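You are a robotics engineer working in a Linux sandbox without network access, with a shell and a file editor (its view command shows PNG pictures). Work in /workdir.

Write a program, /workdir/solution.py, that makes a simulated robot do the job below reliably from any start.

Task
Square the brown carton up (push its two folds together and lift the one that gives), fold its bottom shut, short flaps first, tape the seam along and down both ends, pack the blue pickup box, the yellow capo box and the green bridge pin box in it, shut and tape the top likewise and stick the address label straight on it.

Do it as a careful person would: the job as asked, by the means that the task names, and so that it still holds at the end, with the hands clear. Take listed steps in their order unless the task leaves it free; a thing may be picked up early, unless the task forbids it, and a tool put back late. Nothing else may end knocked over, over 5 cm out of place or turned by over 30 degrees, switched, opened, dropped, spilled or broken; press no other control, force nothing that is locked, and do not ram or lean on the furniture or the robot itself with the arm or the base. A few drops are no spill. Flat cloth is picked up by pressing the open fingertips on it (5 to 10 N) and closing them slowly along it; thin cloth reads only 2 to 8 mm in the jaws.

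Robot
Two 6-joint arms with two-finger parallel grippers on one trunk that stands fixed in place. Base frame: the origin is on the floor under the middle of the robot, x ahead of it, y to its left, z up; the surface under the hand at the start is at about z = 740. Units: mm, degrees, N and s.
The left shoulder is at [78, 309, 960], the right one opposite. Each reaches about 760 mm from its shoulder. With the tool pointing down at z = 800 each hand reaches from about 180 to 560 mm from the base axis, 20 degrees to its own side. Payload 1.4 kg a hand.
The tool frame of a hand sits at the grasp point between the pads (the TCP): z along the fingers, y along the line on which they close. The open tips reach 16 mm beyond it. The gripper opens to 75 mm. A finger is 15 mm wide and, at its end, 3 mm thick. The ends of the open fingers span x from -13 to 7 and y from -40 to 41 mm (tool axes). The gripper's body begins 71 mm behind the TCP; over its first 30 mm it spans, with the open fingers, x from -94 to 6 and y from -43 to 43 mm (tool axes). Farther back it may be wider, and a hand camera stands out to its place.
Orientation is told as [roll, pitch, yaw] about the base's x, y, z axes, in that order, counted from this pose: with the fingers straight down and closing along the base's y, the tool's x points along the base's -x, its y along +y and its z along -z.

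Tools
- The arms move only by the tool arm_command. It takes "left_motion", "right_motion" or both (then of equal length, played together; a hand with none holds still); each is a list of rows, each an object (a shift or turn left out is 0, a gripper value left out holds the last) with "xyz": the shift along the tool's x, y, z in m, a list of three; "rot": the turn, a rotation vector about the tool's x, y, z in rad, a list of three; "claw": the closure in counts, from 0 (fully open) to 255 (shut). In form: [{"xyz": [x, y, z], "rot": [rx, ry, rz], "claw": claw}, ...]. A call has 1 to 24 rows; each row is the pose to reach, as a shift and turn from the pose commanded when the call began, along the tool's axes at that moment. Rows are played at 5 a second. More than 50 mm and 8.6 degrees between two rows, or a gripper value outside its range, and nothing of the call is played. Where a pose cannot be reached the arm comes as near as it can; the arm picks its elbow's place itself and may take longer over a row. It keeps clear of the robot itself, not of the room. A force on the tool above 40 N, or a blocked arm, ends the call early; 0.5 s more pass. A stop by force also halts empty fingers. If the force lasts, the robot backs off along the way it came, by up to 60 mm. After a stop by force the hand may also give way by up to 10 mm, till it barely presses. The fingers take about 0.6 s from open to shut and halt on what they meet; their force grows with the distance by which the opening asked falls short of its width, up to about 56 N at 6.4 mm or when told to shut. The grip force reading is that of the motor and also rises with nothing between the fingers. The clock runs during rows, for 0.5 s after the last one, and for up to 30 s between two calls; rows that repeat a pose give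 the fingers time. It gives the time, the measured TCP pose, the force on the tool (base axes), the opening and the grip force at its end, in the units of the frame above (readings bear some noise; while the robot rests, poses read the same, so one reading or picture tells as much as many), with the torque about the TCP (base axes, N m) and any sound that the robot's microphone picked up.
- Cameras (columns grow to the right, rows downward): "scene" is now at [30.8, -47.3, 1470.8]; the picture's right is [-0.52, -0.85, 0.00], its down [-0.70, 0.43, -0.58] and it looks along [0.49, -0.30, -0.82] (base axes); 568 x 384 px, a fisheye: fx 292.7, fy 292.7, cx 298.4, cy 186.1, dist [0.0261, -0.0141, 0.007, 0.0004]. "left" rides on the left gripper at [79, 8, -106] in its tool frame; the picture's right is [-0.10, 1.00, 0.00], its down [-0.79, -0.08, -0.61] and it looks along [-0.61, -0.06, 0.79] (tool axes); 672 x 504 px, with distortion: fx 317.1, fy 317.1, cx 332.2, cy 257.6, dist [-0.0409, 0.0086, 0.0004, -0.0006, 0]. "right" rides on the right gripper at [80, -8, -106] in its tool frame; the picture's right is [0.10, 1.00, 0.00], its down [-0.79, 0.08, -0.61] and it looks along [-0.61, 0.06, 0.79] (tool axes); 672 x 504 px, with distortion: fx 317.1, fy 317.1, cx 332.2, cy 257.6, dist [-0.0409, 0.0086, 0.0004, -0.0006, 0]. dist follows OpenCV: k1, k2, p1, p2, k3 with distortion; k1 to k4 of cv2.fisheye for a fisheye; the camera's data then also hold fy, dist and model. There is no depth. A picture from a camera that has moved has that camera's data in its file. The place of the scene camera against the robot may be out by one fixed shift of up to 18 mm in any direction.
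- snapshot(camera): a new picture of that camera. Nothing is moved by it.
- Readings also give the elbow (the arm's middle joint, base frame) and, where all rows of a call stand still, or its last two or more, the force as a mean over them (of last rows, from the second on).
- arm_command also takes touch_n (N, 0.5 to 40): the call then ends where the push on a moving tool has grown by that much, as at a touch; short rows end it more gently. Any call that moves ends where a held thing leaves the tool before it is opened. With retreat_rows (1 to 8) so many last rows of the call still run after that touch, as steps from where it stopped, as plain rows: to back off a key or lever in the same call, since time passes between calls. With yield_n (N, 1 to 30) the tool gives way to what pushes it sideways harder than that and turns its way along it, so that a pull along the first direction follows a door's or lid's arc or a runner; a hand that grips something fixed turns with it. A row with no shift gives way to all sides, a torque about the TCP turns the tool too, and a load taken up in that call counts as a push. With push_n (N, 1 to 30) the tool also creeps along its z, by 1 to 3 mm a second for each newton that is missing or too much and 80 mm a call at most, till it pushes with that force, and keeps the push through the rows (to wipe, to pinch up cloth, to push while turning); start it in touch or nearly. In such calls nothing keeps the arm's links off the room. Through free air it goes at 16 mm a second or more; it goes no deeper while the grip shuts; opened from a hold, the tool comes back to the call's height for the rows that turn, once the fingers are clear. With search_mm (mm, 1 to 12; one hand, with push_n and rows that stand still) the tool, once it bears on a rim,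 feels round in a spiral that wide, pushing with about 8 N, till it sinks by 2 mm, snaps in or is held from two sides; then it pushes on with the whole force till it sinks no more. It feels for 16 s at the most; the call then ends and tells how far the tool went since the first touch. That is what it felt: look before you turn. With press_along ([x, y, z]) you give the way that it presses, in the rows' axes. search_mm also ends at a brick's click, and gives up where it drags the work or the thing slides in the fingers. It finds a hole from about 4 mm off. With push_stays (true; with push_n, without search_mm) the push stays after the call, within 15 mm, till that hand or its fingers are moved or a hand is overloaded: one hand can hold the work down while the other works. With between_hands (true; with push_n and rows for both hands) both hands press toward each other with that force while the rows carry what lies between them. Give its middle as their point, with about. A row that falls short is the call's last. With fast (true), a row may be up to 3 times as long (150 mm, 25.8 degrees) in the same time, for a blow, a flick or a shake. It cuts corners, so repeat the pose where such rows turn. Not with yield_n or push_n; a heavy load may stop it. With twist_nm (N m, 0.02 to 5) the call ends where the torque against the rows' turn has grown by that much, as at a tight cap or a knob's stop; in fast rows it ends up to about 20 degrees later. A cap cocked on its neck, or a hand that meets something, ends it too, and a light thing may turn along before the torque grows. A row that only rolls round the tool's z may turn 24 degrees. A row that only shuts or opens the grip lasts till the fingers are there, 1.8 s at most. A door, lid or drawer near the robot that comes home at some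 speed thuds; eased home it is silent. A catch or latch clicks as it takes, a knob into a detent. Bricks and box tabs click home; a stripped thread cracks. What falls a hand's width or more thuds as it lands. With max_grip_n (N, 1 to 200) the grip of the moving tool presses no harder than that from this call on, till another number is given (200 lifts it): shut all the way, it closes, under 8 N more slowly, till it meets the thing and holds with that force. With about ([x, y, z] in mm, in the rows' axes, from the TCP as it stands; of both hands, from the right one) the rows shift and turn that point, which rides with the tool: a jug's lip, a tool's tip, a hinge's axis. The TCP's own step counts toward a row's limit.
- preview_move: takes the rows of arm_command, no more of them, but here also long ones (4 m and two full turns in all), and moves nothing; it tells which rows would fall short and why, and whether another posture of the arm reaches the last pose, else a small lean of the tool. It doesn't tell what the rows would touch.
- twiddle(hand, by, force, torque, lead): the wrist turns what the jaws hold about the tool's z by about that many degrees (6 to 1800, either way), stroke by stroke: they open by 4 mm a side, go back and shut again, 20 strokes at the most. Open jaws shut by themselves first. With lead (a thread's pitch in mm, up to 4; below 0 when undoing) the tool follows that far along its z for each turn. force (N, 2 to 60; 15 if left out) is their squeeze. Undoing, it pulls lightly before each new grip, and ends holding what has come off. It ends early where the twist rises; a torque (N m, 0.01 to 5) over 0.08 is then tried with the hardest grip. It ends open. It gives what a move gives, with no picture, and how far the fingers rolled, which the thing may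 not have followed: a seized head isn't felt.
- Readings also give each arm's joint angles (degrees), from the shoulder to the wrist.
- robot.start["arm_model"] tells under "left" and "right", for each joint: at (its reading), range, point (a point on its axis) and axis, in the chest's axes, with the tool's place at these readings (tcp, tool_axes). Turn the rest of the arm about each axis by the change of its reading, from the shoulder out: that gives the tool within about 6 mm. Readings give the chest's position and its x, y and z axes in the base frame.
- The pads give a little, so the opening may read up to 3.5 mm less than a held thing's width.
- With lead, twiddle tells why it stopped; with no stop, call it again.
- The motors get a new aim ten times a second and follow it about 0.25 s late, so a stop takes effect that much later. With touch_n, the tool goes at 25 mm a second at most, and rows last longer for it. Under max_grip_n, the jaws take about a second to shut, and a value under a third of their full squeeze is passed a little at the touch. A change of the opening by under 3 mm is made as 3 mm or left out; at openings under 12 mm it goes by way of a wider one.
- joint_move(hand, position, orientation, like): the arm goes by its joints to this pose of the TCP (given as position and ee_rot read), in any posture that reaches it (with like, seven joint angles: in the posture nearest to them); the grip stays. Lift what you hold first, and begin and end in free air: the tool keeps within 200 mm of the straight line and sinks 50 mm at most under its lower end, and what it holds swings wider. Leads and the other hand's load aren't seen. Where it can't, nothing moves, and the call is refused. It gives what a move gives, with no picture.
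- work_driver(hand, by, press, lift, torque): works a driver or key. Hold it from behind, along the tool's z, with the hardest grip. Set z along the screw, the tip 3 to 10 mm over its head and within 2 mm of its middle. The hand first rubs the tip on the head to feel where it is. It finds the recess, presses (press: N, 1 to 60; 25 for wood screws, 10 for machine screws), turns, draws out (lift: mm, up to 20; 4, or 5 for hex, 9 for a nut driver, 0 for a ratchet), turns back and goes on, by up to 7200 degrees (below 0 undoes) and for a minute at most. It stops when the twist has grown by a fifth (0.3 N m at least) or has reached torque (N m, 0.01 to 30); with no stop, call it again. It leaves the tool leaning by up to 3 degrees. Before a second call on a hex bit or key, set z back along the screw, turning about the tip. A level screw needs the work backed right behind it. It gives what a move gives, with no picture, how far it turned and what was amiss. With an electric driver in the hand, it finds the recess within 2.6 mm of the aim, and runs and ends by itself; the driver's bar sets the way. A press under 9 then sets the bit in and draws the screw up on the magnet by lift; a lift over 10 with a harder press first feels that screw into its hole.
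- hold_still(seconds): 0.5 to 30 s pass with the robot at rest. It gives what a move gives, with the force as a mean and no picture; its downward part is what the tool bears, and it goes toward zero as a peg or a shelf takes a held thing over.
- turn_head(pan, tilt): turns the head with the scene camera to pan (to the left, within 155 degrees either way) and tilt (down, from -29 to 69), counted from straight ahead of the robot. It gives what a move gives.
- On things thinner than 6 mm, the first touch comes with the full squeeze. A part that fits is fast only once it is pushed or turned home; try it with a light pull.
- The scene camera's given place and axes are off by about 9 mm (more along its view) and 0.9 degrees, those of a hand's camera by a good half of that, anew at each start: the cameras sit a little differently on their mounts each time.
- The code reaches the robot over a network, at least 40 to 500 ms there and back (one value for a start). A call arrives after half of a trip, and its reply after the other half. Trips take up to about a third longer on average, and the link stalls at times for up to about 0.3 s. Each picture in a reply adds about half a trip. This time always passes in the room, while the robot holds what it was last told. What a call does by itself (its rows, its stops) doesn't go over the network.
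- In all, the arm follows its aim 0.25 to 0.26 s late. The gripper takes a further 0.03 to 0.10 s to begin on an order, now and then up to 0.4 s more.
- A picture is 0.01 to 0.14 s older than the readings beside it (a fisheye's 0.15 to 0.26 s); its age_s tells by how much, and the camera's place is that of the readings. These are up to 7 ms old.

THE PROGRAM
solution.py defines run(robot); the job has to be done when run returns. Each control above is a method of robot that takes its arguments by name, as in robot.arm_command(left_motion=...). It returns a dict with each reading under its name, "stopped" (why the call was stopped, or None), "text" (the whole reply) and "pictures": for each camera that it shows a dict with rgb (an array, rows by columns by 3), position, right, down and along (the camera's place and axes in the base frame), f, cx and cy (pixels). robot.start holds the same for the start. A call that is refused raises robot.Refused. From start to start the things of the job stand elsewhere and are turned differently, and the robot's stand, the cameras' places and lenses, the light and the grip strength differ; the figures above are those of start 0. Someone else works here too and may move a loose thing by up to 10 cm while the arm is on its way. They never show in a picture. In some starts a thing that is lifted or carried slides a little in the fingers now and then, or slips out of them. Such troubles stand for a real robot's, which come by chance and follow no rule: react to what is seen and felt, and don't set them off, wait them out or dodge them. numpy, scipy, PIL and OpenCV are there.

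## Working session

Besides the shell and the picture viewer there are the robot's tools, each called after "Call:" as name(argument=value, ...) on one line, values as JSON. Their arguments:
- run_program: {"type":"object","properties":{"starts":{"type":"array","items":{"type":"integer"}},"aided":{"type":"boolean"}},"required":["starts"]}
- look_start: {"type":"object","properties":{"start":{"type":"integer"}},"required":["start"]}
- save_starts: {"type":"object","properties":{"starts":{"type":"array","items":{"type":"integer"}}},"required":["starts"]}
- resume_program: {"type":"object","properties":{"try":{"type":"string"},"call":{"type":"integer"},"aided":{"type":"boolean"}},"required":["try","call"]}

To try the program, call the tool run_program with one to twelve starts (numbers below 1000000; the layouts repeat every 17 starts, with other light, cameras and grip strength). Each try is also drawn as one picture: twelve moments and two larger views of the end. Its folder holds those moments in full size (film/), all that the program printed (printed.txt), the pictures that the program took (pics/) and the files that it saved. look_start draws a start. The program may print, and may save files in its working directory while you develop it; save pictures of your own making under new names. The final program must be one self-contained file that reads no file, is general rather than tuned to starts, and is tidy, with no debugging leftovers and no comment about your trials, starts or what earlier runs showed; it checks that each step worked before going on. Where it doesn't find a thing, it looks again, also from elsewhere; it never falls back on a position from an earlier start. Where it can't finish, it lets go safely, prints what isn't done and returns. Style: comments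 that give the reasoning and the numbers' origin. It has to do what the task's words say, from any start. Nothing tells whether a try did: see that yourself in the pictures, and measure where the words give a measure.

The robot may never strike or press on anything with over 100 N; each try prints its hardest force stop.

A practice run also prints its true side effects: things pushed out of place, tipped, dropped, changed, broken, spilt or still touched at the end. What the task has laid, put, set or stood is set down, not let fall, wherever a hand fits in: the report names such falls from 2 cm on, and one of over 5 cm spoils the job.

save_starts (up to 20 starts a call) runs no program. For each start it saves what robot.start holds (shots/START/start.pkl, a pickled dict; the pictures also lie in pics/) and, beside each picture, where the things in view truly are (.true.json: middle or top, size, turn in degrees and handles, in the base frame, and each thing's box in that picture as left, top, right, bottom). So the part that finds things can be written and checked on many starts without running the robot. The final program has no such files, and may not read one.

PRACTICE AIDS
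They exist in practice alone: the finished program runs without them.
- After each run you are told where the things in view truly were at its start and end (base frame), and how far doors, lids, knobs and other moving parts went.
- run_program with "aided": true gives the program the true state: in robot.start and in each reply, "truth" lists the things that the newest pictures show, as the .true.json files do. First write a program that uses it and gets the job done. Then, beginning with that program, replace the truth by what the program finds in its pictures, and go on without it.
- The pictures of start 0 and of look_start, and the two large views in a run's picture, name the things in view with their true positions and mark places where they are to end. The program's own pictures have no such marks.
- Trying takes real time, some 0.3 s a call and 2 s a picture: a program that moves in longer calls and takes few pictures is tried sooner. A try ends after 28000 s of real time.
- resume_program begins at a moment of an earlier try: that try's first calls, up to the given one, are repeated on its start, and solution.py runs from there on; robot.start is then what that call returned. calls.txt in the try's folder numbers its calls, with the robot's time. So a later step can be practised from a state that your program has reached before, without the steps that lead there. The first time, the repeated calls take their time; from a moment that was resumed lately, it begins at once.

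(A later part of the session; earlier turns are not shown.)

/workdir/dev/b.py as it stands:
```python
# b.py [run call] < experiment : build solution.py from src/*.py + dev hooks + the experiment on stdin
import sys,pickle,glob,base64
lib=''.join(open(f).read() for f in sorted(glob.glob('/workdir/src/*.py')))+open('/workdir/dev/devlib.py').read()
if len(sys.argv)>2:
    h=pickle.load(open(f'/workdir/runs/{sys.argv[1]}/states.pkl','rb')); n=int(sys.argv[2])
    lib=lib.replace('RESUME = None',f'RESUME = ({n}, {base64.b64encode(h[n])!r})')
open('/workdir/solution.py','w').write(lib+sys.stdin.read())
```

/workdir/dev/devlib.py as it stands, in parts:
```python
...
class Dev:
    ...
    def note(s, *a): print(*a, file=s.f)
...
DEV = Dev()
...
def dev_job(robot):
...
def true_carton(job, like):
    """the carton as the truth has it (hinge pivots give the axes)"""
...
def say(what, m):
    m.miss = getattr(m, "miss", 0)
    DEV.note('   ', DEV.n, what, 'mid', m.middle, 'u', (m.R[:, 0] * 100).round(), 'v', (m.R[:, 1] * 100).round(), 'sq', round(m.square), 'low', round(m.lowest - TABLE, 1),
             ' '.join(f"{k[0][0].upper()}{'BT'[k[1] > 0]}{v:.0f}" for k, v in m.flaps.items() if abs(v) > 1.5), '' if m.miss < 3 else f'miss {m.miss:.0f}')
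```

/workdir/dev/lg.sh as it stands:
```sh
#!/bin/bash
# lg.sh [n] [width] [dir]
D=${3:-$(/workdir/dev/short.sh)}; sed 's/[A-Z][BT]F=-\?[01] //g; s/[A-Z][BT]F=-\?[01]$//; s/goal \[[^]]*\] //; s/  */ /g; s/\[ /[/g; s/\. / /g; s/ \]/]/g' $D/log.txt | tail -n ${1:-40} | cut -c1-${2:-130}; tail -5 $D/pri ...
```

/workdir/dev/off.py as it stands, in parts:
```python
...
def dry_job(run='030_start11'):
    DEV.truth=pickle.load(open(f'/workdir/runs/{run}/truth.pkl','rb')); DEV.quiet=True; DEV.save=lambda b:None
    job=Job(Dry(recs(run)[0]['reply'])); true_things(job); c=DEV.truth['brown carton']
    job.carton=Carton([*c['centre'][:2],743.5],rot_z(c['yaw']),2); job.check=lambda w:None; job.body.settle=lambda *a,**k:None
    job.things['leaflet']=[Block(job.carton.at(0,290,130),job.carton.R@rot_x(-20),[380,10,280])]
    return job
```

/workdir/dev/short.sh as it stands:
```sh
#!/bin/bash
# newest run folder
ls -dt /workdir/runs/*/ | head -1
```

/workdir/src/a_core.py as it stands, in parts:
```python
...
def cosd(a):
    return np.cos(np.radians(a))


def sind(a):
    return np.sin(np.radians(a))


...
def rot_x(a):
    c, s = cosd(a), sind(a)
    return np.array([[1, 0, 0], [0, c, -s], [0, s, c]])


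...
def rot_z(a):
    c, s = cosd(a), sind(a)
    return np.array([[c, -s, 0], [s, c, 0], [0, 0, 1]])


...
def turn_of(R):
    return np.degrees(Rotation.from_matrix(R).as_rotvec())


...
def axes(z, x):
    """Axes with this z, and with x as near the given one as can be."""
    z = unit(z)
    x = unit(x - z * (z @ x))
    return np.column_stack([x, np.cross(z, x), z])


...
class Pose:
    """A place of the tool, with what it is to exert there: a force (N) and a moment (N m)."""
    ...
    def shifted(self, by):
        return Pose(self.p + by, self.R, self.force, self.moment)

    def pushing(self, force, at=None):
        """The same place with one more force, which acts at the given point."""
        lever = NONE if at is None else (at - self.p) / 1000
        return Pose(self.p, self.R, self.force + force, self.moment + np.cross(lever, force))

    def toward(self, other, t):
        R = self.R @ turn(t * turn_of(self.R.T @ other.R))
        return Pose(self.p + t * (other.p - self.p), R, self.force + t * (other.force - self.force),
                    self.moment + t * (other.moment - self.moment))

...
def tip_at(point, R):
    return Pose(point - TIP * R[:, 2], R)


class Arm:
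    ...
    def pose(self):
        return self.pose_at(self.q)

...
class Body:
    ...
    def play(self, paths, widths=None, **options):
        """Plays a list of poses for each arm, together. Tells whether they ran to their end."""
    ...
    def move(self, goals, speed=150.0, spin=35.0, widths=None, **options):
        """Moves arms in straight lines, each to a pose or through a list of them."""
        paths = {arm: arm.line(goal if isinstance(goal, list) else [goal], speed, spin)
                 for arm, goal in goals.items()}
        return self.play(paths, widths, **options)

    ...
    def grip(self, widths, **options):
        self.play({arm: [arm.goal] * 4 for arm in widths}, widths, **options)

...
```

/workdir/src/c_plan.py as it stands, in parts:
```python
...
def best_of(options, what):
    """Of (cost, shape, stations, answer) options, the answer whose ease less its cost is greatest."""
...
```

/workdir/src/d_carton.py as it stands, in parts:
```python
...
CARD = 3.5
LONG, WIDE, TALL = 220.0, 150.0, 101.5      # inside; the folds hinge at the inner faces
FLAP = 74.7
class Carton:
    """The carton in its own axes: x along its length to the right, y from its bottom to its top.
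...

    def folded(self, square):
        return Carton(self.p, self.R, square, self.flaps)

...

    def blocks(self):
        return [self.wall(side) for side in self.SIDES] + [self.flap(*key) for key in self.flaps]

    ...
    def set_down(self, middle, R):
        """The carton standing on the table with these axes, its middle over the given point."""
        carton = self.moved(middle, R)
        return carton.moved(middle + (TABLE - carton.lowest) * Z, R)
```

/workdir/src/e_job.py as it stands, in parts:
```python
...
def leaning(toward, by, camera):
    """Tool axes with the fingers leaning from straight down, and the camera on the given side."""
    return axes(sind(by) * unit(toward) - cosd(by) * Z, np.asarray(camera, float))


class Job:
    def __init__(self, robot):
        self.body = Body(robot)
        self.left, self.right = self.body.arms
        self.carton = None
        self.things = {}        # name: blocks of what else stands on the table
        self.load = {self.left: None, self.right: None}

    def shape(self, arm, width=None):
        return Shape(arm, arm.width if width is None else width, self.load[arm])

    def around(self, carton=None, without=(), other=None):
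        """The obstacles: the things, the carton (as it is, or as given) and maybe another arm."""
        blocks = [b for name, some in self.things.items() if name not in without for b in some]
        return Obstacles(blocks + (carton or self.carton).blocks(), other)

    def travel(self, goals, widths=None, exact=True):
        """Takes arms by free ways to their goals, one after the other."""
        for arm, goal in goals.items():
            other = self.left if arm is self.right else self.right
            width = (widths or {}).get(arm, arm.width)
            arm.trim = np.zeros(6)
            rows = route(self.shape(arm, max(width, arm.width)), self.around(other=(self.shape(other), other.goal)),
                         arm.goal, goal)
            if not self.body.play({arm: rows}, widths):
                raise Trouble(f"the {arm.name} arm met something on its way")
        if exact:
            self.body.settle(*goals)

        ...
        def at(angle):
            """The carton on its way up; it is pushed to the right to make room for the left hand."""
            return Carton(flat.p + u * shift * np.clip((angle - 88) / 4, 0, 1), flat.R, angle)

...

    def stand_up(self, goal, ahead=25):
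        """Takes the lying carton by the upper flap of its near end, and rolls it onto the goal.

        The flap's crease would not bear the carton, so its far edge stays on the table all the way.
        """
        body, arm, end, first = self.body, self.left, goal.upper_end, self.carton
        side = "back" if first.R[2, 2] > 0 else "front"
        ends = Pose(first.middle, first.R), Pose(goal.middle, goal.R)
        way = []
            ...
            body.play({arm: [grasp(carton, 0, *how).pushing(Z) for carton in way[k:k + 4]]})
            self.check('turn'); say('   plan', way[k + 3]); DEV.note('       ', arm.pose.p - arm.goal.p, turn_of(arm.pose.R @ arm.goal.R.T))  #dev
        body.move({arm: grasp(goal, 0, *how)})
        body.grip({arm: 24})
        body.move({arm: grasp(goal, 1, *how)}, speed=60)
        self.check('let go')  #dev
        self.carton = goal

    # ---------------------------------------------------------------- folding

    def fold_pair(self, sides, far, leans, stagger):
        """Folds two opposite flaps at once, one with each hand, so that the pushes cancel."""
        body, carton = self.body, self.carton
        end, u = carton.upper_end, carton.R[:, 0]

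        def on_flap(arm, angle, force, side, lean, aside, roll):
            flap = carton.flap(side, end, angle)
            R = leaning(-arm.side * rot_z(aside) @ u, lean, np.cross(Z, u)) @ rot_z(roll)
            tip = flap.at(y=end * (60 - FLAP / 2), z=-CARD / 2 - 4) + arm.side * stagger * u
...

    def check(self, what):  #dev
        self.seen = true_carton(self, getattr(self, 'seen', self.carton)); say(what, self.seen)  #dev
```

```bash
cd /workdir && python - <<'E'
s=open('src/e_job.py').read()
a=s.index('    def stand_up(self, goal'); b=s.index('    # ---------------------------------------------------------------- folding')
new='''    def slide(self, goal):
        """Moves the lying carton over the table between the fingertips, low down, where they don't skew it."""
        body, first = self.body, self.carton
        way, sense = first.way_to(goal, 12), np.sign(turn_of(goal.R @ first.R.T)[2])
        near = [(carton, self.around(carton)) for carton in way[::4]]

        def press(arm, carton, gap, lean, aside, follow):
            wall = carton.wall(arm.name)
            spot = wall.at(x=np.sign(wall.R[2, 0]) * (32 - WIDE / 2), z=-CARD / 2) + 32 * sense * arm.side * np.cross(Z, carton.R[:, 0])
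            u = rot_z(aside) @ (follow * carton.R[:, 0] + (1 - follow) * way[6].R[:, 0])
            return touching(spot, wall.R[:, 2], leaning(-arm.side * u, lean, np.cross(u, Z))).shifted(-gap * wall.R[:, 2])

        hows = {}
        for arm in body.arms:
            shape = self.shape(arm, 0)
            hows[arm] = best_of([(abs(how[0] - 32) / 60 + abs(how[1]) / 100 + (1 - how[2]) / 10, shape,
                                  [(press(arm, carton, 0, *how), around) for carton, around in near] +
                                  [(press(arm, carton, 15, *how), around) for carton, around in (near[0], near[-1])], how)
                                 for how in itertools.product((26, 32, 40, 50), (0, 15, -15, 30, -30), (1, 0.5, 0))], "slide the carton")
        self.travel({arm: press(arm, first, 15, *how) for arm, how in hows.items()}, dict.fromkeys(hows, 0))
        body.move({arm: press(arm, first, -5, *how) for arm, how in hows.items()}, speed=30)
        self.check('held')  #dev
        body.play({arm: [press(arm, carton, -5, *how).pushing(1.5 * carton.wall(arm.name).R[:, 2]) for carton in way + way[-1:]]
                   for arm, how in hows.items()})
        body.move({arm: press(arm, goal, 15, *how) for arm, how in hows.items()}, speed=40)
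        self.check('slid'); say('   plan', goal)  #dev
        self.carton = goal

    def stand_up(self, goal, ahead=25):
        """Takes the lying carton by the upper flap of its near end, and rolls it onto the goal.

        The flap's crease would not bear the carton, so its far edge stays on the table all the way.
        """
        body, arm, end, first = self.body, self.left, goal.upper_end, self.carton
        key = ("back" if first.R[2, 2] > 0 else "front", end)
        way = first.way_to(goal, 24)
        bends = np.interp(range(25), (0, 16, 24), (ahead, ahead, 0))
        near = [(carton, bend, self.around(carton, without=[key])) for carton, bend in zip(way[::4], bends[::4])]

        def grasp(carton, bend, back, slant, along, depth):
            flap, u = carton.flap(*key, -bend), carton.R[:, 0]
            inward = -end * flap.R[:, 1]
            return Pose(flap.p + along * u + (depth - FLAP / 2 - back * (depth + 22)) * inward - back * 10 * u,
                        axes(cosd(slant) * u + sind(slant) * inward, inward))

        def entry(back, *how):
            return Pose(grasp(first, 0, back, *how).p, grasp(first, ahead, back, *how).R)

        shape = self.shape(arm, 30)
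        how = best_of([(abs(how[1] + 20) / 150 + (18 - how[2]) / 30 + abs(how[0] - 30) / 60, shape,
                        [(entry(1, *how), near[0][2]), (entry(0, *how), near[0][2]), (grasp(goal, 0, 1, *how), near[-1][2])] +
                        [(grasp(carton, bend, 0, *how), around) for carton, bend, around in near], how)
                       for how in itertools.product((22, 30, 40, 50), (0, -20, -40), (18, 12))], "hold a flap")
        self.travel({arm: entry(1, *how)}, {arm: 40})
        body.move({arm: entry(0, *how)}, speed=50)
        self.check('in')  #dev
        body.move({arm: grasp(first, ahead, 0, *how)}, speed=30, widths={arm: 0})
        body.grip({arm: 0})
        self.check('gripped')  #dev
        DEV.note('width', arm.width)  #dev
        for k in range(1, 25, 4):
            body.play({arm: [grasp(carton, bend, 0, *how).pushing(Z) for carton, bend in zip(way[k:k + 4], bends[k:])]})
            self.check('turn'); say('   plan', way[k + 3]); DEV.note('       ', arm.pose.p - arm.goal.p, turn_of(arm.pose.R @ arm.goal.R.T))  #dev
        body.move({arm: grasp(goal, 0, 0, *how)})
        body.grip({arm: 24})
        body.move({arm: grasp(goal, 0, 1, *how)}, speed=60)
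        self.check('let go')  #dev
        self.carton = goal

'''
s=s[:a]+new+s[b:]
s=s.replace("(carton or self.carton).blocks(), other)","(carton or self.carton).blocks(without), other)")
s=s.replace('''class Job:''','''def touching(spot, inward, R):
    """The pose at which the foremost edge of the shut fingertips meets a face at this spot."""
    return tip_at(spot - (abs(inward @ R[:, :2]) @ [7.5, 3]) * inward, R)


class Job:''')
open('src/e_job.py','w').write(s)
s=open('src/d_carton.py').read()
s=s.replace('''    def blocks(self):
        return [self.wall(side) for side in self.SIDES] + [self.flap(*key) for key in self.flaps]''','''    def blocks(self, without=()):
        return [self.wall(side) for side in self.SIDES] + [self.flap(*key) for key in self.flaps if key not in without]''')
s+='''
    def way_to(self, goal, steps):
        """The carton as it turns and shifts evenly to the goal, always on the table."""
        poses = (Pose(self.middle, self.R).toward(Pose(goal.middle, goal.R), t) for t in np.linspace(0, 1, steps + 1))
        return [self.set_down(pose.p, pose.R) for pose in poses]
'''
open('src/d_carton.py','w').write(s)
E
cat > tmp/dbg1.py <<'E'
from off import *
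job=dry_job(); job.travel=lambda *a:1/0
c=job.carton=Carton([385,-229,743.5],rot_z(-84),85)
g=c.set_down(c.middle+[40,15,0],rot_z(-108))
try: job.slide(g)
except ZeroDivisionError: pass
job.carton=g
try: job.stand_up(g.set_down(np.array([400,-200,0.]),rot_z(-80)@rot_x(-90)))
except ZeroDivisionError: pass
E
dev/py tmp/dbg1.py 2>&1 | cut -c1-200; cat runs/037_start11/calls.txt | sed -n 18,26p | cut -c1-150
```

```text
choose slide the carton 1.0 0.75 [32, 15, 0] 
choose slide the carton 1.0 0.87 [40, 0, 1] 
choose hold a flap 1.0 0.87 [30, -40, 18] 
18 40.1 s snapshot
19 41.8 s arm_command
20 42.0 s snapshot
21 45.7 s arm_command
22 47.2 s arm_command
23 47.5 s snapshot
24 52.6 s arm_command
25 58.0 s arm_command
26 59.1 s arm_command
```

```bash
cd /workdir && python dev/b.py 037_start11 22 <<'E'
def run(robot):
    job = dev_job(robot); DEV.quiet = True
    job.carton = c = true_carton(job, Carton([385,-229,743.5],rot_z(-84),85)); say('start', c)
    job.slide(c.set_down(c.middle+[40,15,0],rot_z(-108)))
    job.carton = c = job.seen
    job.stand_up(c.set_down(np.array([400,-200,0.]),rot_z(-80)@rot_x(-90)))
E
```

```text
(no output)
```

Call:
resume_program(try="037_start11", call=22, aided=true)

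```text
start 11: the program ran to its end; ended at 97 s after 38 calls; force stops 0; side effects: none; picture: runs/040_start11/film.png
truly, at the start (base frame, mm): brown carton middle [386.0, -157.0, 742.0], turned -86.0 degrees; blue pickup box middle [261.0, 81.0, 758.0], turned 111.0 degrees; brown carton inside top [342.0, -160.0, 818.0], turned -86.0 degrees; yellow capo box middle [411.0, 72.0, 754.0], turned 136.0 degrees; green bridge pin box middle [453.0, 190.0, 753.0], turned 128.0 degrees; address label middle [584.0, 97.0, 815.0], turned -85.0 degrees; knurled brass nut middle [256.0, 400.0, 756.0], turned -90.0 degrees; chrome dome knob middle [310.0, 410.0, 749.0], turned -90.0 degrees; knurled brass nut middle [256.0, 350.0, 756.0], turned -90.0 degrees; new potentiometer middle [363.0, 417.0, 758.0], turned -90.0 degrees; chrome dome knob middle [310.0, 350.0, 749.0], turned -90.0 degrees; nut rail middle [256.0, 350.0, 747.0], turned -90.0 degrees; brown carton left bottom flap middle [299.0, -128.0, 748.0], turned to 0.0 degrees (shut 90.0, open 0.0); brown carton front bottom flap middle [298.0, -163.0, 742.0], turned to 0.0 degrees (shut 90.0, open 0.0); new potentiometer middle [363.0, 349.0, 758.0], turned -90.0 degrees; knurled brass nut middle [256.0, 300.0, 756.0], turned -90.0 degrees
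truly, at the end (base frame, mm): brown carton middle [338.0, -193.0, 866.0], turned -77.0 degrees; blue pickup box middle [261.0, 81.0, 758.0], turned 111.0 degrees; brown carton inside top [413.0, -176.0, 911.0], turned -77.0 degrees; yellow capo box middle [411.0, 72.0, 754.0], turned 136.0 degrees; green bridge pin box middle [453.0, 190.0, 753.0], turned 128.0 degrees; address label middle [584.0, 97.0, 815.0], turned -85.0 degrees; brown carton back bottom flap middle [493.0, -192.0, 955.0], turned to -2.9 degrees (shut 90.0, open 0.0); brown carton right top flap middle [439.0, -302.0, 782.0], turned to -0.0 degrees (shut 90.0, open 0.0); brown carton left bottom flap middle [390.0, -84.0, 951.0], turned to 0.0 degrees (shut 90.0, open 0.0); brown carton right wall middle [440.0, -302.0, 866.0], turned to 76.7 degrees (shut 90.0, open 0.0); brown carton front bottom flap middle [338.0, -193.0, 955.0], turned to 0.7 degrees (shut 90.0, open 0.0); brown carton front top flap middle [339.0, -193.0, 778.0], turned to 1.4 degrees (shut 90.0, open 0.0); brown carton back wall middle [491.0, -193.0, 866.0], turned to 103.3 degrees (shut 90.0, open 0.0); brown carton right bottom flap middle [439.0, -302.0, 951.0], turned to -0.0 degrees (shut 90.0, open 0.0); brown carton left wall middle [390.0, -84.0, 866.0], turned to 76.7 degrees (shut 90.0, open 0.0); red tape gun middle [420.0, -524.0, 769.0], turned 2.0 degrees
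truly, parts that move: brown carton left bottom flap turns from 90 (shut) to 0 (open) degrees: 0 at the start, 0 to 0 on the way, 0 at the end; brown carton front bottom flap turns from 90 (shut) to 0 (open) degrees: 0 at the start, 0 to 0.7 on the way, 0.7 at the end; brown carton left wall turns from 90 (shut) to 0 (open) degrees: 85.2 at the start, 76.7 to 85.2 on the way, 76.7 at the end; brown carton left top flap turns from 90 (shut) to 0 (open) degrees: 1.2 at the start, 1.2 to 1.3 on the way, 1.3 at the end; brown carton right wall turns from 90 (shut) to 0 (open) degrees: 85.3 at the start, 76.7 to 85.3 on the way, 76.7 at the end; brown carton right top flap turns from 90 (shut) to 0 (open) degrees: -0 at the start, -0 to -0 on the way, -0 at the end; brown carton right bottom flap turns from 90 (shut) to 0 (open) degrees: -0 at the start, -0 to -0 on the way, -0 at the end; brown carton back wall turns from 90 (shut) to 0 (open) degrees: 94.8 at the start, 94.8 to 103.3 on the way, 103.3 at the end
```

```bash
cd /workdir && dev/lg.sh 40 170
```

```text
 23 start mid [385.4 -235.2 818.5] u [10 -99 -0.] v [99 10 0.] sq 85 low 0.1 
choose slide the carton 1.0 0.75 [32, 15, 0] 
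choose slide the carton 1.0 0.87 [40, 0, 1] 
route left 0.0 6
route right 0.0 6
 30 held mid [385.4 -234 818.4] u [10 -100 -0.] v [100 10 -0.] sq 85 low -0.0 
 33 slid mid [420.4 -221 817.5] u [-30 -95 -0.] v [95 -30 -0.] sq 80 low 0.1 
 33 plan mid [425.4 -220.2 818.2] u [-31 -95 0.] v [95 -31 0.] sq 85 low -0.0 
choose hold a flap 1.0 0.87 [30, -40, 18] 
route left 0.0 33
 41 in mid [420.4 -221 817.5] u [-30 -95 -0.] v [95 -30 -0.] sq 80 low 0.1 
 44 gripped mid [417.5 -221.4 826.4] u [-31 -95 -0.] v [94 -31 -12.] sq 78 low -4.9 BB-14 
width 2.8
 46 turn mid [410.8 -216.6 865] u [-23 -97 6.] v [87 -24 -42.] sq 78 low 0.4 FT4 BB-11 
 46 plan mid [417 -217.5 852.5] u [-23 -97 5.] v [94 -24 -26.] sq 80 low 0.0 
 [2.8 -2.9 17.3] [-1.8 -2.8 -0.1]
 48 turn mid [394.8 -209.9 893.5] u [-16 -98 9.] v [68 -18 -71.] sq 78 low 0.9 FT2 BB-6 
 48 plan mid [413.6 -214 879] u [-15 -98 9.] v [85 -18 -50.] sq 80 low 0.0 
 [-0.7 -0.6 15.5] [-1.6 -1.8 -0.2]
 50 turn mid [386.9 -203.2 905.5] u [-7 -99 9.] v [46 -11 -88.] sq 78 low 8.8 BB-6 
 50 plan mid [410.2 -210.5 894.2] u [-7 -99 10.] v [70 -12 -70.] sq 80 low 0.0 
 [-1.7 2.6 6.6] [-0.6 -0.6 -0.1]
 52 turn mid [387.7 -202.6 915.1] u [2 -100 9.] v [23 -8 -97.] sq 78 low 26.0 BB-6 
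 52 plan mid [406.8 -207 897] u [2 -100 9.] v [50 -6 -86.] sq 80 low 0.0 
 [-1 1.8 8.2] [-0.6 -1.1 0.1]
 54 turn mid [402.8 -201 896.5] u [11 -99 6.] v [19 -4 -98.] sq 78 low 12.8 BB-6 
 54 plan mid [403.4 -203.5 887.2] u [10 -99 5.] v [26 -3 -97.] sq 80 low 0.0 
 [-0.8 1 13] [-0.9 -1.5 -0.1]
 56 turn mid [413.4 -197.3 875.9] u [18 -98 2.] v [10 -1 -100.] sq 77 low 1.1 FT2 BB-3 
 56 plan mid [400 -200 865.5] u [17 -98 -0.] v [-0 0 -100.] sq 80 low 0.0 
 [2.8 1.2 21.6] [-1.6 -2.3 0.2]
 60 let go mid [414.6 -193 866.3] u [23 -97 0.] v [0 -0 -100.] sq 77 low 0.7 BB-3 
```

View /workdir/runs/040_start11/film.png

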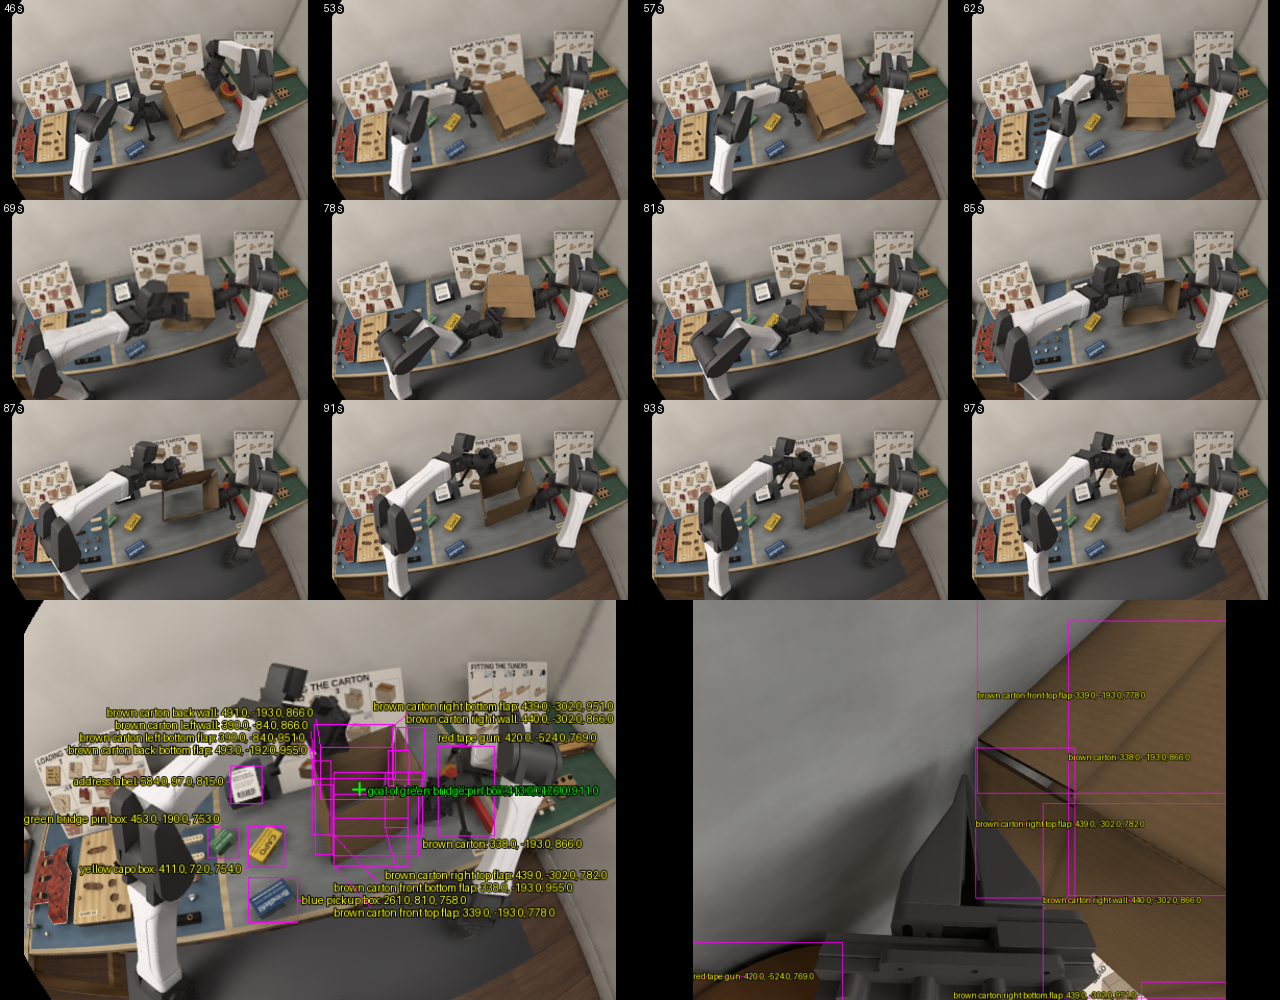

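```bash
cd /workdir; tail -4 runs/040_start11/calls.txt
```

```text
57 93.7 s arm_command
58 95.4 s arm_command
59 97.0 s arm_command
60 97.2 s snapshot
```

```bash
cd /workdir && python dev/b.py 040_start11 59 <<'E'
def run(robot):
    job = dev_job(robot); DEV.quiet = True; b = job.body
    job.carton = c = true_carton(job, Carton([338,-193,866],rot_z(-77)@rot_x(-90),77)); say('start', c)
    b.move({job.right: job.right.goal.shifted([0,-40,90])})
    job.fold_pair(("left","right"),135,(30,22,36),0)
    job.carton = job.seen
    b.move({a: a.goal.shifted(25*Z) for a in b.arms}); job.check('up')
    job.carton = job.seen
    job.fold_pair(("front","back"),90,(40,30,50),25)
E
```

```text
(no output)
```

Call:
resume_program(try="040_start11", call=59, aided=true)

```text
start 11: the program crashed; ended at 125 s after 18 calls; force stops 0; side effects: order carton left bottom is still touched; order carton back bottom is still touched; order carton right bottom is still touched; picture: runs/041_start11/film.png
truly, at the start (base frame, mm): brown carton middle [386.0, -157.0, 742.0], turned -86.0 degrees; blue pickup box middle [261.0, 81.0, 758.0], turned 111.0 degrees; brown carton inside top [342.0, -160.0, 818.0], turned -86.0 degrees; yellow capo box middle [411.0, 72.0, 754.0], turned 136.0 degrees; green bridge pin box middle [453.0, 190.0, 753.0], turned 128.0 degrees; address label middle [584.0, 97.0, 815.0], turned -85.0 degrees; knurled brass nut middle [256.0, 400.0, 756.0], turned -90.0 degrees; chrome dome knob middle [310.0, 410.0, 749.0], turned -90.0 degrees; knurled brass nut middle [256.0, 350.0, 756.0], turned -90.0 degrees; new potentiometer middle [363.0, 417.0, 758.0], turned -90.0 degrees; chrome dome knob middle [310.0, 350.0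, 749.0], turned -90.0 degrees; nut rail middle [256.0, 350.0, 747.0], turned -90.0 degrees; brown carton left bottom flap middle [299.0, -128.0, 748.0], turned to 0.0 degrees (shut 90.0, open 0.0); brown carton front bottom flap middle [298.0, -163.0, 742.0], turned to 0.0 degrees (shut 90.0, open 0.0); new potentiometer middle [363.0, 349.0, 758.0], turned -90.0 degrees; knurled brass nut middle [256.0, 300.0, 756.0], turned -90.0 degrees
truly, at the end (base frame, mm): brown carton middle [314.0, -141.0, 903.0], turned -45.0 degrees; blue pickup box middle [261.0, 81.0, 758.0], turned 111.0 degrees; brown carton inside top [367.0, -91.0, 954.0], turned -45.0 degrees; yellow capo box middle [411.0, 72.0, 754.0], turned 136.0 degrees; green bridge pin box middle [453.0, 190.0, 753.0], turned 128.0 degrees; brown carton right bottom flap middle [466.0, -238.0, 980.0], turned to 12.6 degrees (shut 90.0, open 0.0); brown carton left bottom flap middle [308.0, -93.0, 993.0], turned to 8.6 degrees (shut 90.0, open 0.0); brown carton front bottom flap middle [310.0, -153.0, 991.0], turned to -6.3 degrees (shut 90.0, open 0.0); brown carton back bottom flap middle [474.0, -170.0, 986.0], turned to -30.7 degrees (shut 90.0, open 0.0); brown carton right wall middle [466.0, -237.0, 895.0], turned to 30.2 degrees (shut 90.0, open 0.0); brown carton left wall middle [310.0, -79.0, 910.0], turned to 30.2 degrees (shut 90.0, open 0.0); brown carton back wall middle [462.0, -175.0, 902.0], turned to 149.8 degrees (shut 90.0, open 0.0); brown carton right top flap middle [467.0, -228.0, 811.0], turned to -0.3 degrees (shut 90.0, open 0.0); brown carton left top flap middle [311.0, -71.0, 825.0], turned to 1.2 degrees (shut 90.0, open 0.0); brown carton front top flap middle [315.0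, -132.0, 815.0], turned to -0.8 degrees (shut 90.0, open 0.0); brown carton back top flap middle [463.0, -166.0, 813.0], turned to -0.3 degrees (shut 90.0, open 0.0)
truly, parts that move: brown carton left bottom flap turns from 90 (shut) to 0 (open) degrees: 0 at the start, 0 to 10.4 on the way, 8.6 at the end; brown carton front bottom flap turns from 90 (shut) to 0 (open) degrees: 0 at the start, -8.8 to 0.7 on the way, -6.3 at the end; brown carton left wall turns from 90 (shut) to 0 (open) degrees: 85.2 at the start, 23.4 to 85.2 on the way, 30.2 at the end; brown carton left top flap turns from 90 (shut) to 0 (open) degrees: 1.2 at the start, 1.2 to 1.3 on the way, 1.2 at the end; brown carton right wall turns from 90 (shut) to 0 (open) degrees: 85.3 at the start, 23.4 to 85.3 on the way, 30.2 at the end; brown carton right top flap turns from 90 (shut) to 0 (open) degrees: -0 at the start, -0.3 to -0 on the way, -0.3 at the end; brown carton right bottom flap turns from 90 (shut) to 0 (open) degrees: -0 at the start, -0 to 23.8 on the way, 12.6 at the end; brown carton back wall turns from 90 (shut) to 0 (open) degrees: 94.8 at the start, 94.8 to 156.6 on the way, 149.8 at the end
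Traceback (most recent call last):
  File "solution.py", line 1090, in run
    job.fold_pair(("front","back"),90,(40,30,50),25)
    ~~~~~~~~~~~~~^^^^^^^^^^^^^^^^^^^^^^^^^^^^^^^^^^^
  File "solution.py", line 959, in fold_pair
    chosen[arm] = best_of([(abs(how[1] - leans[0]) / 60 + abs(how[2]) / 100, shape,
                  ~~~~~~~^^^^^^^^^^^^^^^^^^^^^^^^^^^^^^^^^^^^^^^^^^^^^^^^^^^^^^^^^^
  File "solution.py", line 622, in best_of
    raise Trouble(f"no way to {what}")
<run_path>.Trouble: no way to fold the flaps
```

```bash
cd /workdir && dev/lg.sh 40 170
```

```text
 60 start mid [414.6 -193 866.3] u [23 -97 0.] v [0 -0 -100.] sq 77 low 0.7 BB-3 
choose fold the flaps 0.62 0.29 ['right', 22, -20, 90] 
choose fold the flaps 0.41 0.41 ['left', 30, 0, -90] station 4/5 room 45 q [50 44 65 41 78 -22.] gap -1.2 block 14 [389.8 -84.1 866.2] ball [7 26.4 -44.8 0]
route right 0.0 18
route left 0.0 6
 69 at 90 mid [390.3 -174.9 866.2] u [71 -70 0.] v [-0 -0 -100.] sq 31 low 0.7 FB-5 RB21 BB-18 BT-2 LB8 
 71 far mid [397.3 -162.7 866.3] u [71 -70 0.] v [-0 -0 -100.] sq 23 low 0.7 FB-9 RB24 BB-29 BT2 LB10 
 73 far+ mid [397.2 -162.8 866.2] u [71 -70 -0.] v [-0 -0 -100.] sq 24 low 0.7 FB-9 RB24 BB-29 BT2 LB10 
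 75 released mid [390.6 -160.5 879.1] u [71 -70 -4.] v [2 8 -100.] sq 28 low 9.8 FB-7 RB12 BB-30 LB9 
 77 up mid [387.9 -157.9 902.4] u [71 -70 -6.] v [1 10 -99.] sq 30 low 30.0 FB-6 RB13 BB-31 LB9 
choose fold the flaps 0.23 -0.17 ['front', 40, -40, 150] station 3/5 room 27 q [15 14 93 61 48 -48.] gap -2.2 block 21 [307.6 -93.3 992.7] ball [-31.8 12.9 -9.7 0]
choose fold the flaps -3.25 -3.82 ['back', 50, -40, -180] station 3/5 room 27 q [44 44 66 28 62 91.] gap -21.2 block 21 [307.6 -93.3 992.7] ball [-6 33 -82 14.]
                           for how in hows], "fold the flaps")
                           ^^^^^^^^^^^^^^^^^^^^^^^^^^^^^^^^^^^
  File "solution.py", line 622, in best_of
    raise Trouble(f"no way to {what}")
<run_path>.Trouble: no way to fold the flaps
```

```bash
cd /workdir && python - <<'E'
s=open('src/e_job.py').read()
a=s.index('    def fold_pair('); b=s.index('    def check(')
new='''    def fold(self, sides, far, leans, aside=0.0, newtons=3.0):
        """Folds a flap with each of the given arms; two at once push against each other."""
        body, carton = self.body, self.carton
        end, u = carton.upper_end, carton.R[:, 0]

        def on_flap(arm, angle, force, lean, heading, roll):
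            flap = carton.folded(np.interp(angle, (10, 50), (carton.square, 90)), "back").flap(sides[arm], end, angle)
            R = leaning(-arm.side * rot_z(heading) @ u, lean, np.cross(Z, u)) @ rot_z(roll)
            spot = flap.at(x=arm.side * aside, y=end * (60 - FLAP / 2), z=-CARD / 2)
            return touching(spot, flap.R[:, 2], R).pushing(force * flap.R[:, 2], spot)

        def bent(angle):
            return carton.folded(90 if angle > 40 else carton.square, "back").bent({(side, end): angle for side in sides.values()})

        angles, chosen = (-22, 15, 50, 90, far), {}
        for arm in sides:
            other = self.other(arm)
            near = [self.around(bent(max(a, 0)), other=(self.shape(other, 0), on_flap(other, a, 0, *chosen[other]))
                                if chosen else None if other in sides else (self.shape(other), other.goal)) for a in angles]
            shape = self.shape(arm, 0)
            chosen[arm] = best_of([(abs(how[0] - leans[0]) / 60 + abs(how[1]) / 100, shape,
                                    [(on_flap(arm, a, 2, *how), around) for a, around in zip(angles, near)], how)
                                   for how in itertools.product(leans, (0, 20, -20, 40, -40), range(-180, 180, 30))], "fold the flaps")

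        def push(*steps):
            body.play({arm: [on_flap(arm, a, f, *how) for a, f in steps] for arm, how in chosen.items()})

        self.travel({arm: on_flap(arm, -22, 0, *how) for arm, how in chosen.items()}, dict.fromkeys(chosen, 0))
        for a0, a1 in ((-18, 30), (30, 60), (60, 90), (90, far)):
            if a1 > a0: push(*[(a, newtons * np.clip(a / 50, 0, 1)) for a in np.arange(a0, a1 + 1, 5)])
            self.check(f'at {a1}'); DEV.note('      ', *[(a.pose.p - a.goal.p) for a in body.arms])  #dev
        push((far, newtons + 1), (far, newtons + 2), (far, newtons + 3), (far, newtons + 3))
        self.check('far+')  #dev
        push(*[(a, newtons * np.clip((a - far + 50) / 50, 0, 1)) for a in np.arange(far, far - 80, -8)])
        body.move({arm: arm.goal.shifted(30 * Z) for arm in sides})
        self.check('released')  #dev
        self.carton = bent(far - 52)

'''
s=s[:a]+new+s[b:]
s=s.replace('''    def shape(self, arm, width=None):''','''    def other(self, arm):
        return self.left if arm is self.right else self.right

    def shape(self, arm, width=None):''').replace("            other = self.left if arm is self.right else self.right\n","            other = self.other(arm)\n")
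open('src/e_job.py','w').write(s)
s=open('src/d_carton.py').read()
s=s.replace('''    def folded(self, square):
        return Carton(self.p, self.R, square, self.flaps)''','''    def folded(self, square, fixed="front"):
        """The carton with its folds at another angle, and one long wall where it was."""
        shift = self.wall(fixed).p - Carton(self.p, self.R, square).wall(fixed).p
        return Carton(self.p + shift, self.R, square, self.flaps)''')
open('src/d_carton.py','w').write(s)
E
python dev/b.py 040_start11 57 <<'E'
def run(robot):
    job = dev_job(robot); DEV.quiet = True; b = job.body
    job.carton = c = true_carton(job, Carton([338,-193,866],rot_z(-77)@rot_x(-90),77)); say('start', c)
    b.move({job.right: job.right.goal.shifted([0,-40,90])})
    job.fold({job.right:"right"},135,(22,10,30,36),15)
    job.carton = job.seen
    b.grip({job.left:24}); job.check('open')
    b.move({job.left: job.left.goal.shifted(45*Z)}); job.check('up')
E
```

```text
(no output)
```

Call:
resume_program(try="040_start11", call=57, aided=true)

```text
start 11: the program ran to its end; ended at 122 s after 21 calls; force stops 0; side effects: none; picture: runs/042_start11/film.png
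truly, at the start (base frame, mm): brown carton middle [386.0, -157.0, 742.0], turned -86.0 degrees; blue pickup box middle [261.0, 81.0, 758.0], turned 111.0 degrees; brown carton inside top [342.0, -160.0, 818.0], turned -86.0 degrees; yellow capo box middle [411.0, 72.0, 754.0], turned 136.0 degrees; green bridge pin box middle [453.0, 190.0, 753.0], turned 128.0 degrees; address label middle [584.0, 97.0, 815.0], turned -85.0 degrees; knurled brass nut middle [256.0, 400.0, 756.0], turned -90.0 degrees; chrome dome knob middle [310.0, 410.0, 749.0], turned -90.0 degrees; knurled brass nut middle [256.0, 350.0, 756.0], turned -90.0 degrees; new potentiometer middle [363.0, 417.0, 758.0], turned -90.0 degrees; chrome dome knob middle [310.0, 350.0, 749.0], turned -90.0 degrees; nut rail middle [256.0, 350.0, 747.0], turned -90.0 degrees; brown carton left bottom flap middle [299.0, -128.0, 748.0], turned to 0.0 degrees (shut 90.0, open 0.0); brown carton front bottom flap middle [298.0, -163.0, 742.0], turned to 0.0 degrees (shut 90.0, open 0.0); new potentiometer middle [363.0, 349.0, 758.0], turned -90.0 degrees; knurled brass nut middle [256.0, 300.0, 756.0], turned -90.0 degrees
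truly, at the end (base frame, mm): brown carton middle [356.0, -117.0, 866.0], turned -83.0 degrees; blue pickup box middle [261.0, 81.0, 758.0], turned 111.0 degrees; brown carton inside top [432.0, -107.0, 911.0], turned -83.0 degrees; yellow capo box middle [411.0, 72.0, 754.0], turned 136.0 degrees; green bridge pin box middle [453.0, 190.0, 753.0], turned 128.0 degrees; address label middle [584.0, 97.0, 815.0], turned -85.0 degrees; brown carton right bottom flap middle [443.0, -250.0, 951.0], turned to 1.4 degrees (shut 90.0, open 0.0); brown carton back bottom flap middle [504.0, -164.0, 955.0], turned to -3.0 degrees (shut 90.0, open 0.0); brown carton right wall middle [443.0, -251.0, 866.0], turned to 64.2 degrees (shut 90.0, open 0.0); brown carton front bottom flap middle [357.0, -117.0, 955.0], turned to 0.7 degrees (shut 90.0, open 0.0); brown carton left bottom flap middle [416.0, -30.0, 951.0], turned to 0.0 degrees (shut 90.0, open 0.0); brown carton back wall middle [502.0, -164.0, 866.0], turned to 115.8 degrees (shut 90.0, open 0.0); brown carton left wall middle [416.0, -30.0, 866.0], turned to 64.2 degrees (shut 90.0, open 0.0); brown carton right top flap middle [442.0, -252.0, 782.0], turned to -1.4 degrees (shut 90.0, open 0.0); brown carton back top flap middle [501.0, -164.0, 778.0], turned to 1.4 degrees (shut 90.0, open 0.0); brown carton left top flap middle [416.0, -30.0, 782.0], turned to 1.1 degrees (shut 90.0, open 0.0)
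truly, parts that move: brown carton left bottom flap turns from 90 (shut) to 0 (open) degrees: 0 at the start, 0 to 0 on the way, 0 at the end; brown carton front bottom flap turns from 90 (shut) to 0 (open) degrees: 0 at the start, 0 to 0.7 on the way, 0.7 at the end; brown carton left wall turns from 90 (shut) to 0 (open) degrees: 85.2 at the start, 39.9 to 85.2 on the way, 64.2 at the end; brown carton left top flap turns from 90 (shut) to 0 (open) degrees: 1.2 at the start, 1.1 to 1.3 on the way, 1.1 at the end; brown carton right wall turns from 90 (shut) to 0 (open) degrees: 85.3 at the start, 39.9 to 85.3 on the way, 64.2 at the end; brown carton right top flap turns from 90 (shut) to 0 (open) degrees: -0 at the start, -2.9 to -0 on the way, -1.4 at the end; brown carton right bottom flap turns from 90 (shut) to 0 (open) degrees: -0 at the start, -0 to 10 on the way, 1.4 at the end; brown carton back wall turns from 90 (shut) to 0 (open) degrees: 94.8 at the start, 94.8 to 140.1 on the way, 115.8 at the end
```

```bash
cd /workdir && dev/lg.sh 40 170
```

```text
 58 start mid [412.5 -195.8 872.1] u [18 -98 1.] v [6 -0 -100.] sq 77 low 0.8 FT3 
choose fold the flaps 1.0 0.6 [22, -40, 90] 
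route right 0.0 18
 63 at 30 mid [412 -177.7 869.6] u [18 -98 0.] v [4 1 -100.] sq 66 low 1.3 FT3 RB9 
 [2.7 4.3 11.7] [2.7 -2.4 1.8]
 65 at 60 mid [412.6 -172.7 867.8] u [22 -98 -1.] v [0 1 -100.] sq 68 low 1.0 FT3 RB10 
 [5.9 11.3 7.7] [16 -15 20.5]
 67 at 90 mid [418.4 -169.7 866.8] u [25 -97 -0.] v [-0 0 -100.] sq 65 low 1.0 FT3 RB10 BB-2 BT6 
 [10.8 14.5 6.1] [26.8 -21 43.8]
 69 at 135 mid [431.8 -139.7 866.2] u [26 -97 -0.] v [-0 0 -100.] sq 40 low 0.8 FT-2 RB5 RT-3 BB-2 BT6 
 [11.9 15.2 5.6] [21.6 -11.3 27.3]
 71 far+ mid [431.9 -139.7 866.2] u [26 -97 -0.] v [-0 0 -100.] sq 40 low 0.8 FT-2 RB5 RT-3 BB-2 BT6 
 74 released mid [425.4 -147.9 866.3] u [23 -97 -0.] v [0 0 -100.] sq 45 low 0.8 FT-2 BT2 
 76 open mid [423.8 -149.8 866.3] u [17 -99 -0.] v [0 0 -100.] sq 53 low 0.8 FT-2 RB2 BB-3 
 78 up mid [429.3 -140.4 866.4] u [13 -99 -0.] v [-0 0 -100.] sq 64 low 0.8 FT-2 BB-3 
```

```bash
cd /workdir && python - <<'E'
s=open('src/e_job.py').read()
s=s.replace('''class Job:''','''def pinching(arm, flap, end, slant, along, depth, back=0):
    """The pose at which a hand holds a long flap: coming from its own side, slanted to the flap's edge."""
    inward, u = -end * flap.R[:, 1], flap.R[:, 0] * arm.side * np.sign(flap.R[1, 0])
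    return Pose(flap.p - (along + 10 * back) * u + (depth - FLAP / 2 - back * (depth + 22)) * inward,
                axes(cosd(slant) * u + sind(slant) * inward, inward))


class Job:''')
s=s.replace('''    def fold(self, sides,''','''    def hold_flap(self, arm, side):
        """Takes an upright long flap in the jaws. Returns the pose at which the hand is off it again."""
        end, shape = self.carton.upper_end, self.shape(arm, 30)
        flap, around = self.carton.flap(side, end), self.around(without=[(side, end)])
        how = best_of([(abs(how[0] - 45) / 60 + (60 - how[1]) / 100, shape,
                        [(pinching(arm, flap, end, *how, back), around) for back in (0, 1)], how)
                       for how in itertools.product((30, 38, 45, 55, 65), (60, 45, 30), (18,))], "hold a flap")
        self.travel({arm: pinching(arm, flap, end, *how, 1)}, {arm: 34})
        self.body.move({arm: pinching(arm, flap, end, *how)}, speed=60)
        self.body.grip({arm: 0})
        return pinching(arm, flap, end, *how, 1)

    def fold(self, sides,''')
s=s.replace('''carton.folded(np.interp(angle, (10, 50), (carton.square, 90)), "back")''','''carton.folded(np.interp(angle, (0, 30), (carton.square, 90)), held)''')
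s=s.replace('''carton.folded(90 if angle > 40 else carton.square, "back")''','''carton.folded(90 if angle > 10 else carton.square, held)''')
s=s.replace("def fold(self, sides, far, leans, aside=0.0, newtons=3.0):","def fold(self, sides, far, leans, held='front', aside=0.0, newtons=3.0):")
open('src/e_job.py','w').write(s)
E
python dev/b.py 040_start11 59 <<'E'
def run(robot):
    job = dev_job(robot); DEV.quiet = True; b = job.body; L, R = b.arms
    job.carton = c = true_carton(job, Carton([338,-193,866],rot_z(-77)@rot_x(-90),77)); say('start', c)
    b.move({R: R.goal.shifted([0,-40,90])})
    off = job.hold_flap(L, 'front'); job.check('held'); job.carton = job.seen
    job.fold({R:"right"},135,(22,10,30,36),'front')
    b.grip({L:24}); b.move({L: off}); job.check('up'); job.carton = job.seen
    if job.seen.flaps['right',-1] < 30: return
    job.travel({L: L.goal.shifted([0,120,30])}, exact=False)
    off = job.hold_flap(R, 'back'); job.check('held'); job.carton = job.seen
    job.fold({L:"left"},135,(30,22,36),'back')
    b.grip({R:24}); b.move({R: off}); job.check('up'); job.carton = job.seen
E
```

```text
(no output)
```

Call:
resume_program(try="040_start11", call=59, aided=true)

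```text
start 11: the program ran to its end; ended at 137 s after 30 calls; force stops 0; side effects: order carton right bottom is still touched; picture: runs/043_start11/film.png
truly, at the start (base frame, mm): brown carton middle [386.0, -157.0, 742.0], turned -86.0 degrees; blue pickup box middle [261.0, 81.0, 758.0], turned 111.0 degrees; brown carton inside top [342.0, -160.0, 818.0], turned -86.0 degrees; yellow capo box middle [411.0, 72.0, 754.0], turned 136.0 degrees; green bridge pin box middle [453.0, 190.0, 753.0], turned 128.0 degrees; address label middle [584.0, 97.0, 815.0], turned -85.0 degrees; knurled brass nut middle [256.0, 400.0, 756.0], turned -90.0 degrees; chrome dome knob middle [310.0, 410.0, 749.0], turned -90.0 degrees; knurled brass nut middle [256.0, 350.0, 756.0], turned -90.0 degrees; new potentiometer middle [363.0, 417.0, 758.0], turned -90.0 degrees; chrome dome knob middle [310.0, 350.0, 749.0], turned -90.0 degrees; nut rail middle [256.0, 350.0, 747.0], turned -90.0 degrees; brown carton left bottom flap middle [299.0, -128.0, 748.0], turned to 0.0 degrees (shut 90.0, open 0.0); brown carton front bottom flap middle [298.0, -163.0, 742.0], turned to 0.0 degrees (shut 90.0, open 0.0); new potentiometer middle [363.0, 349.0, 758.0], turned -90.0 degrees; knurled brass nut middle [256.0, 300.0, 756.0], turned -90.0 degrees
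truly, at the end (base frame, mm): brown carton middle [337.0, -165.0, 866.0], turned -76.0 degrees; blue pickup box middle [261.0, 81.0, 758.0], turned 111.0 degrees; yellow capo box middle [411.0, 72.0, 754.0], turned 136.0 degrees; green bridge pin box middle [453.0, 190.0, 753.0], turned 128.0 degrees; brown carton right bottom flap middle [435.0, -242.0, 949.0], turned to 18.8 degrees (shut 90.0, open 0.0); brown carton front bottom flap middle [336.0, -165.0, 955.0], turned to -1.3 degrees (shut 90.0, open 0.0); brown carton left bottom flap middle [385.0, -36.0, 951.0], turned to 0.0 degrees (shut 90.0, open 0.0); brown carton right wall middle [438.0, -254.0, 866.0], turned to 91.1 degrees (shut 90.0, open 0.0); brown carton back bottom flap middle [487.0, -125.0, 955.0], turned to -3.0 degrees (shut 90.0, open 0.0); brown carton left wall middle [385.0, -36.0, 866.0], turned to 91.1 degrees (shut 90.0, open 0.0); brown carton back wall middle [486.0, -125.0, 866.0], turned to 88.9 degrees (shut 90.0, open 0.0); brown carton right top flap middle [438.0, -254.0, 782.0], turned to -0.0 degrees (shut 90.0, open 0.0); brown carton front top flap middle [337.0, -165.0, 778.0], turned to -0.2 degrees (shut 90.0, open 0.0); brown carton back top flap middle [485.0, -125.0, 778.0], turned to 1.2 degrees (shut 90.0, open 0.0); brown carton left top flap middle [385.0, -37.0, 782.0], turned to 1.2 degrees (shut 90.0, open 0.0); carton leaflet middle [679.0, -207.0, 873.0], turned -87.0 degrees
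truly, parts that move: brown carton left bottom flap turns from 90 (shut) to 0 (open) degrees: 0 at the start, 0 to 0 on the way, 0 at the end; brown carton front bottom flap turns from 90 (shut) to 0 (open) degrees: 0 at the start, -3.1 to 0.7 on the way, -1.3 at the end; brown carton back bottom flap turns from 90 (shut) to 0 (open) degrees: -2.9 at the start, -3 to -2.9 on the way, -3 at the end; brown carton right top flap turns from 90 (shut) to 0 (open) degrees: -0 at the start, -0 to -0 on the way, -0 at the end; brown carton right wall turns from 90 (shut) to 0 (open) degrees: 76.7 at the start, 76.7 to 99.2 on the way, 91.1 at the end; brown carton front top flap turns from 90 (shut) to 0 (open) degrees: 1.4 at the start, -2.8 to 1.4 on the way, -0.2 at the end; brown carton back wall turns from 90 (shut) to 0 (open) degrees: 103.3 at the start, 80.8 to 103.3 on the way, 88.9 at the end; brown carton right bottom flap turns from 90 (shut) to 0 (open) degrees: -0 at the start, -0 to 36.2 on the way, 18.8 at the end
```

```bash
cd /workdir && dev/lg.sh 44 170
```

```text
 60 start mid [414.6 -193 866.3] u [23 -97 0.] v [0 -0 -100.] sq 77 low 0.7 BB-3 
choose hold a flap 1.0 1.0 [45, 60, 18] 
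route left 0.0 4
 68 held mid [418.5 -192.1 866.3] u [22 -97 -0.] v [-0 -0 -100.] sq 77 low 0.8 BB-3 
choose fold the flaps 0.68 0.48 [22, -20, 90] 
route right 0.0 18
 75 at 30 mid [416.2 -167.7 866.4] u [24 -97 0.] v [0 -0 -100.] sq 95 low 0.8 RB15 BB-3 
 [-0.7 -0 2.4] [-1.2 -5.6 3.5]
 77 at 60 mid [416.8 -160.8 866.3] u [24 -97 -0.] v [-0 0 -100.] sq 99 low 0.7 FB-2 FT-2 RB24 BB-3 BT2 
 [0.2 0.6 2.1] [12.7 -17.4 16.1]
 79 at 90 mid [419.4 -160 866.3] u [24 -97 0.] v [-0 -0 -100.] sq 99 low 0.8 FB-3 FT-2 RB31 BB-3 BT4 
 [2 1.2 2] [26.2 -24.8 24.1]
 81 at 135 mid [420.8 -159.4 866.1] u [25 -97 0.] v [-0 -0 -100.] sq 98 low 0.8 FB-3 FT-3 RB35 BB-3 BT6 
 [2.4 1.6 2] [40.5 -22 40.9]
 83 far+ mid [420.8 -159.4 866.2] u [25 -97 0.] v [-0 -0 -100.] sq 98 low 0.8 FB-3 FT-3 RB36 BB-3 BT6 
 86 released mid [417.2 -160.7 866.4] u [24 -97 0.] v [-0 -0 -100.] sq 98 low 0.8 RB28 BB-3 
 89 up mid [411.4 -145 866.3] u [24 -97 0.] v [0 -0 -100.] sq 91 low 0.8 RB19 BB-3 
```

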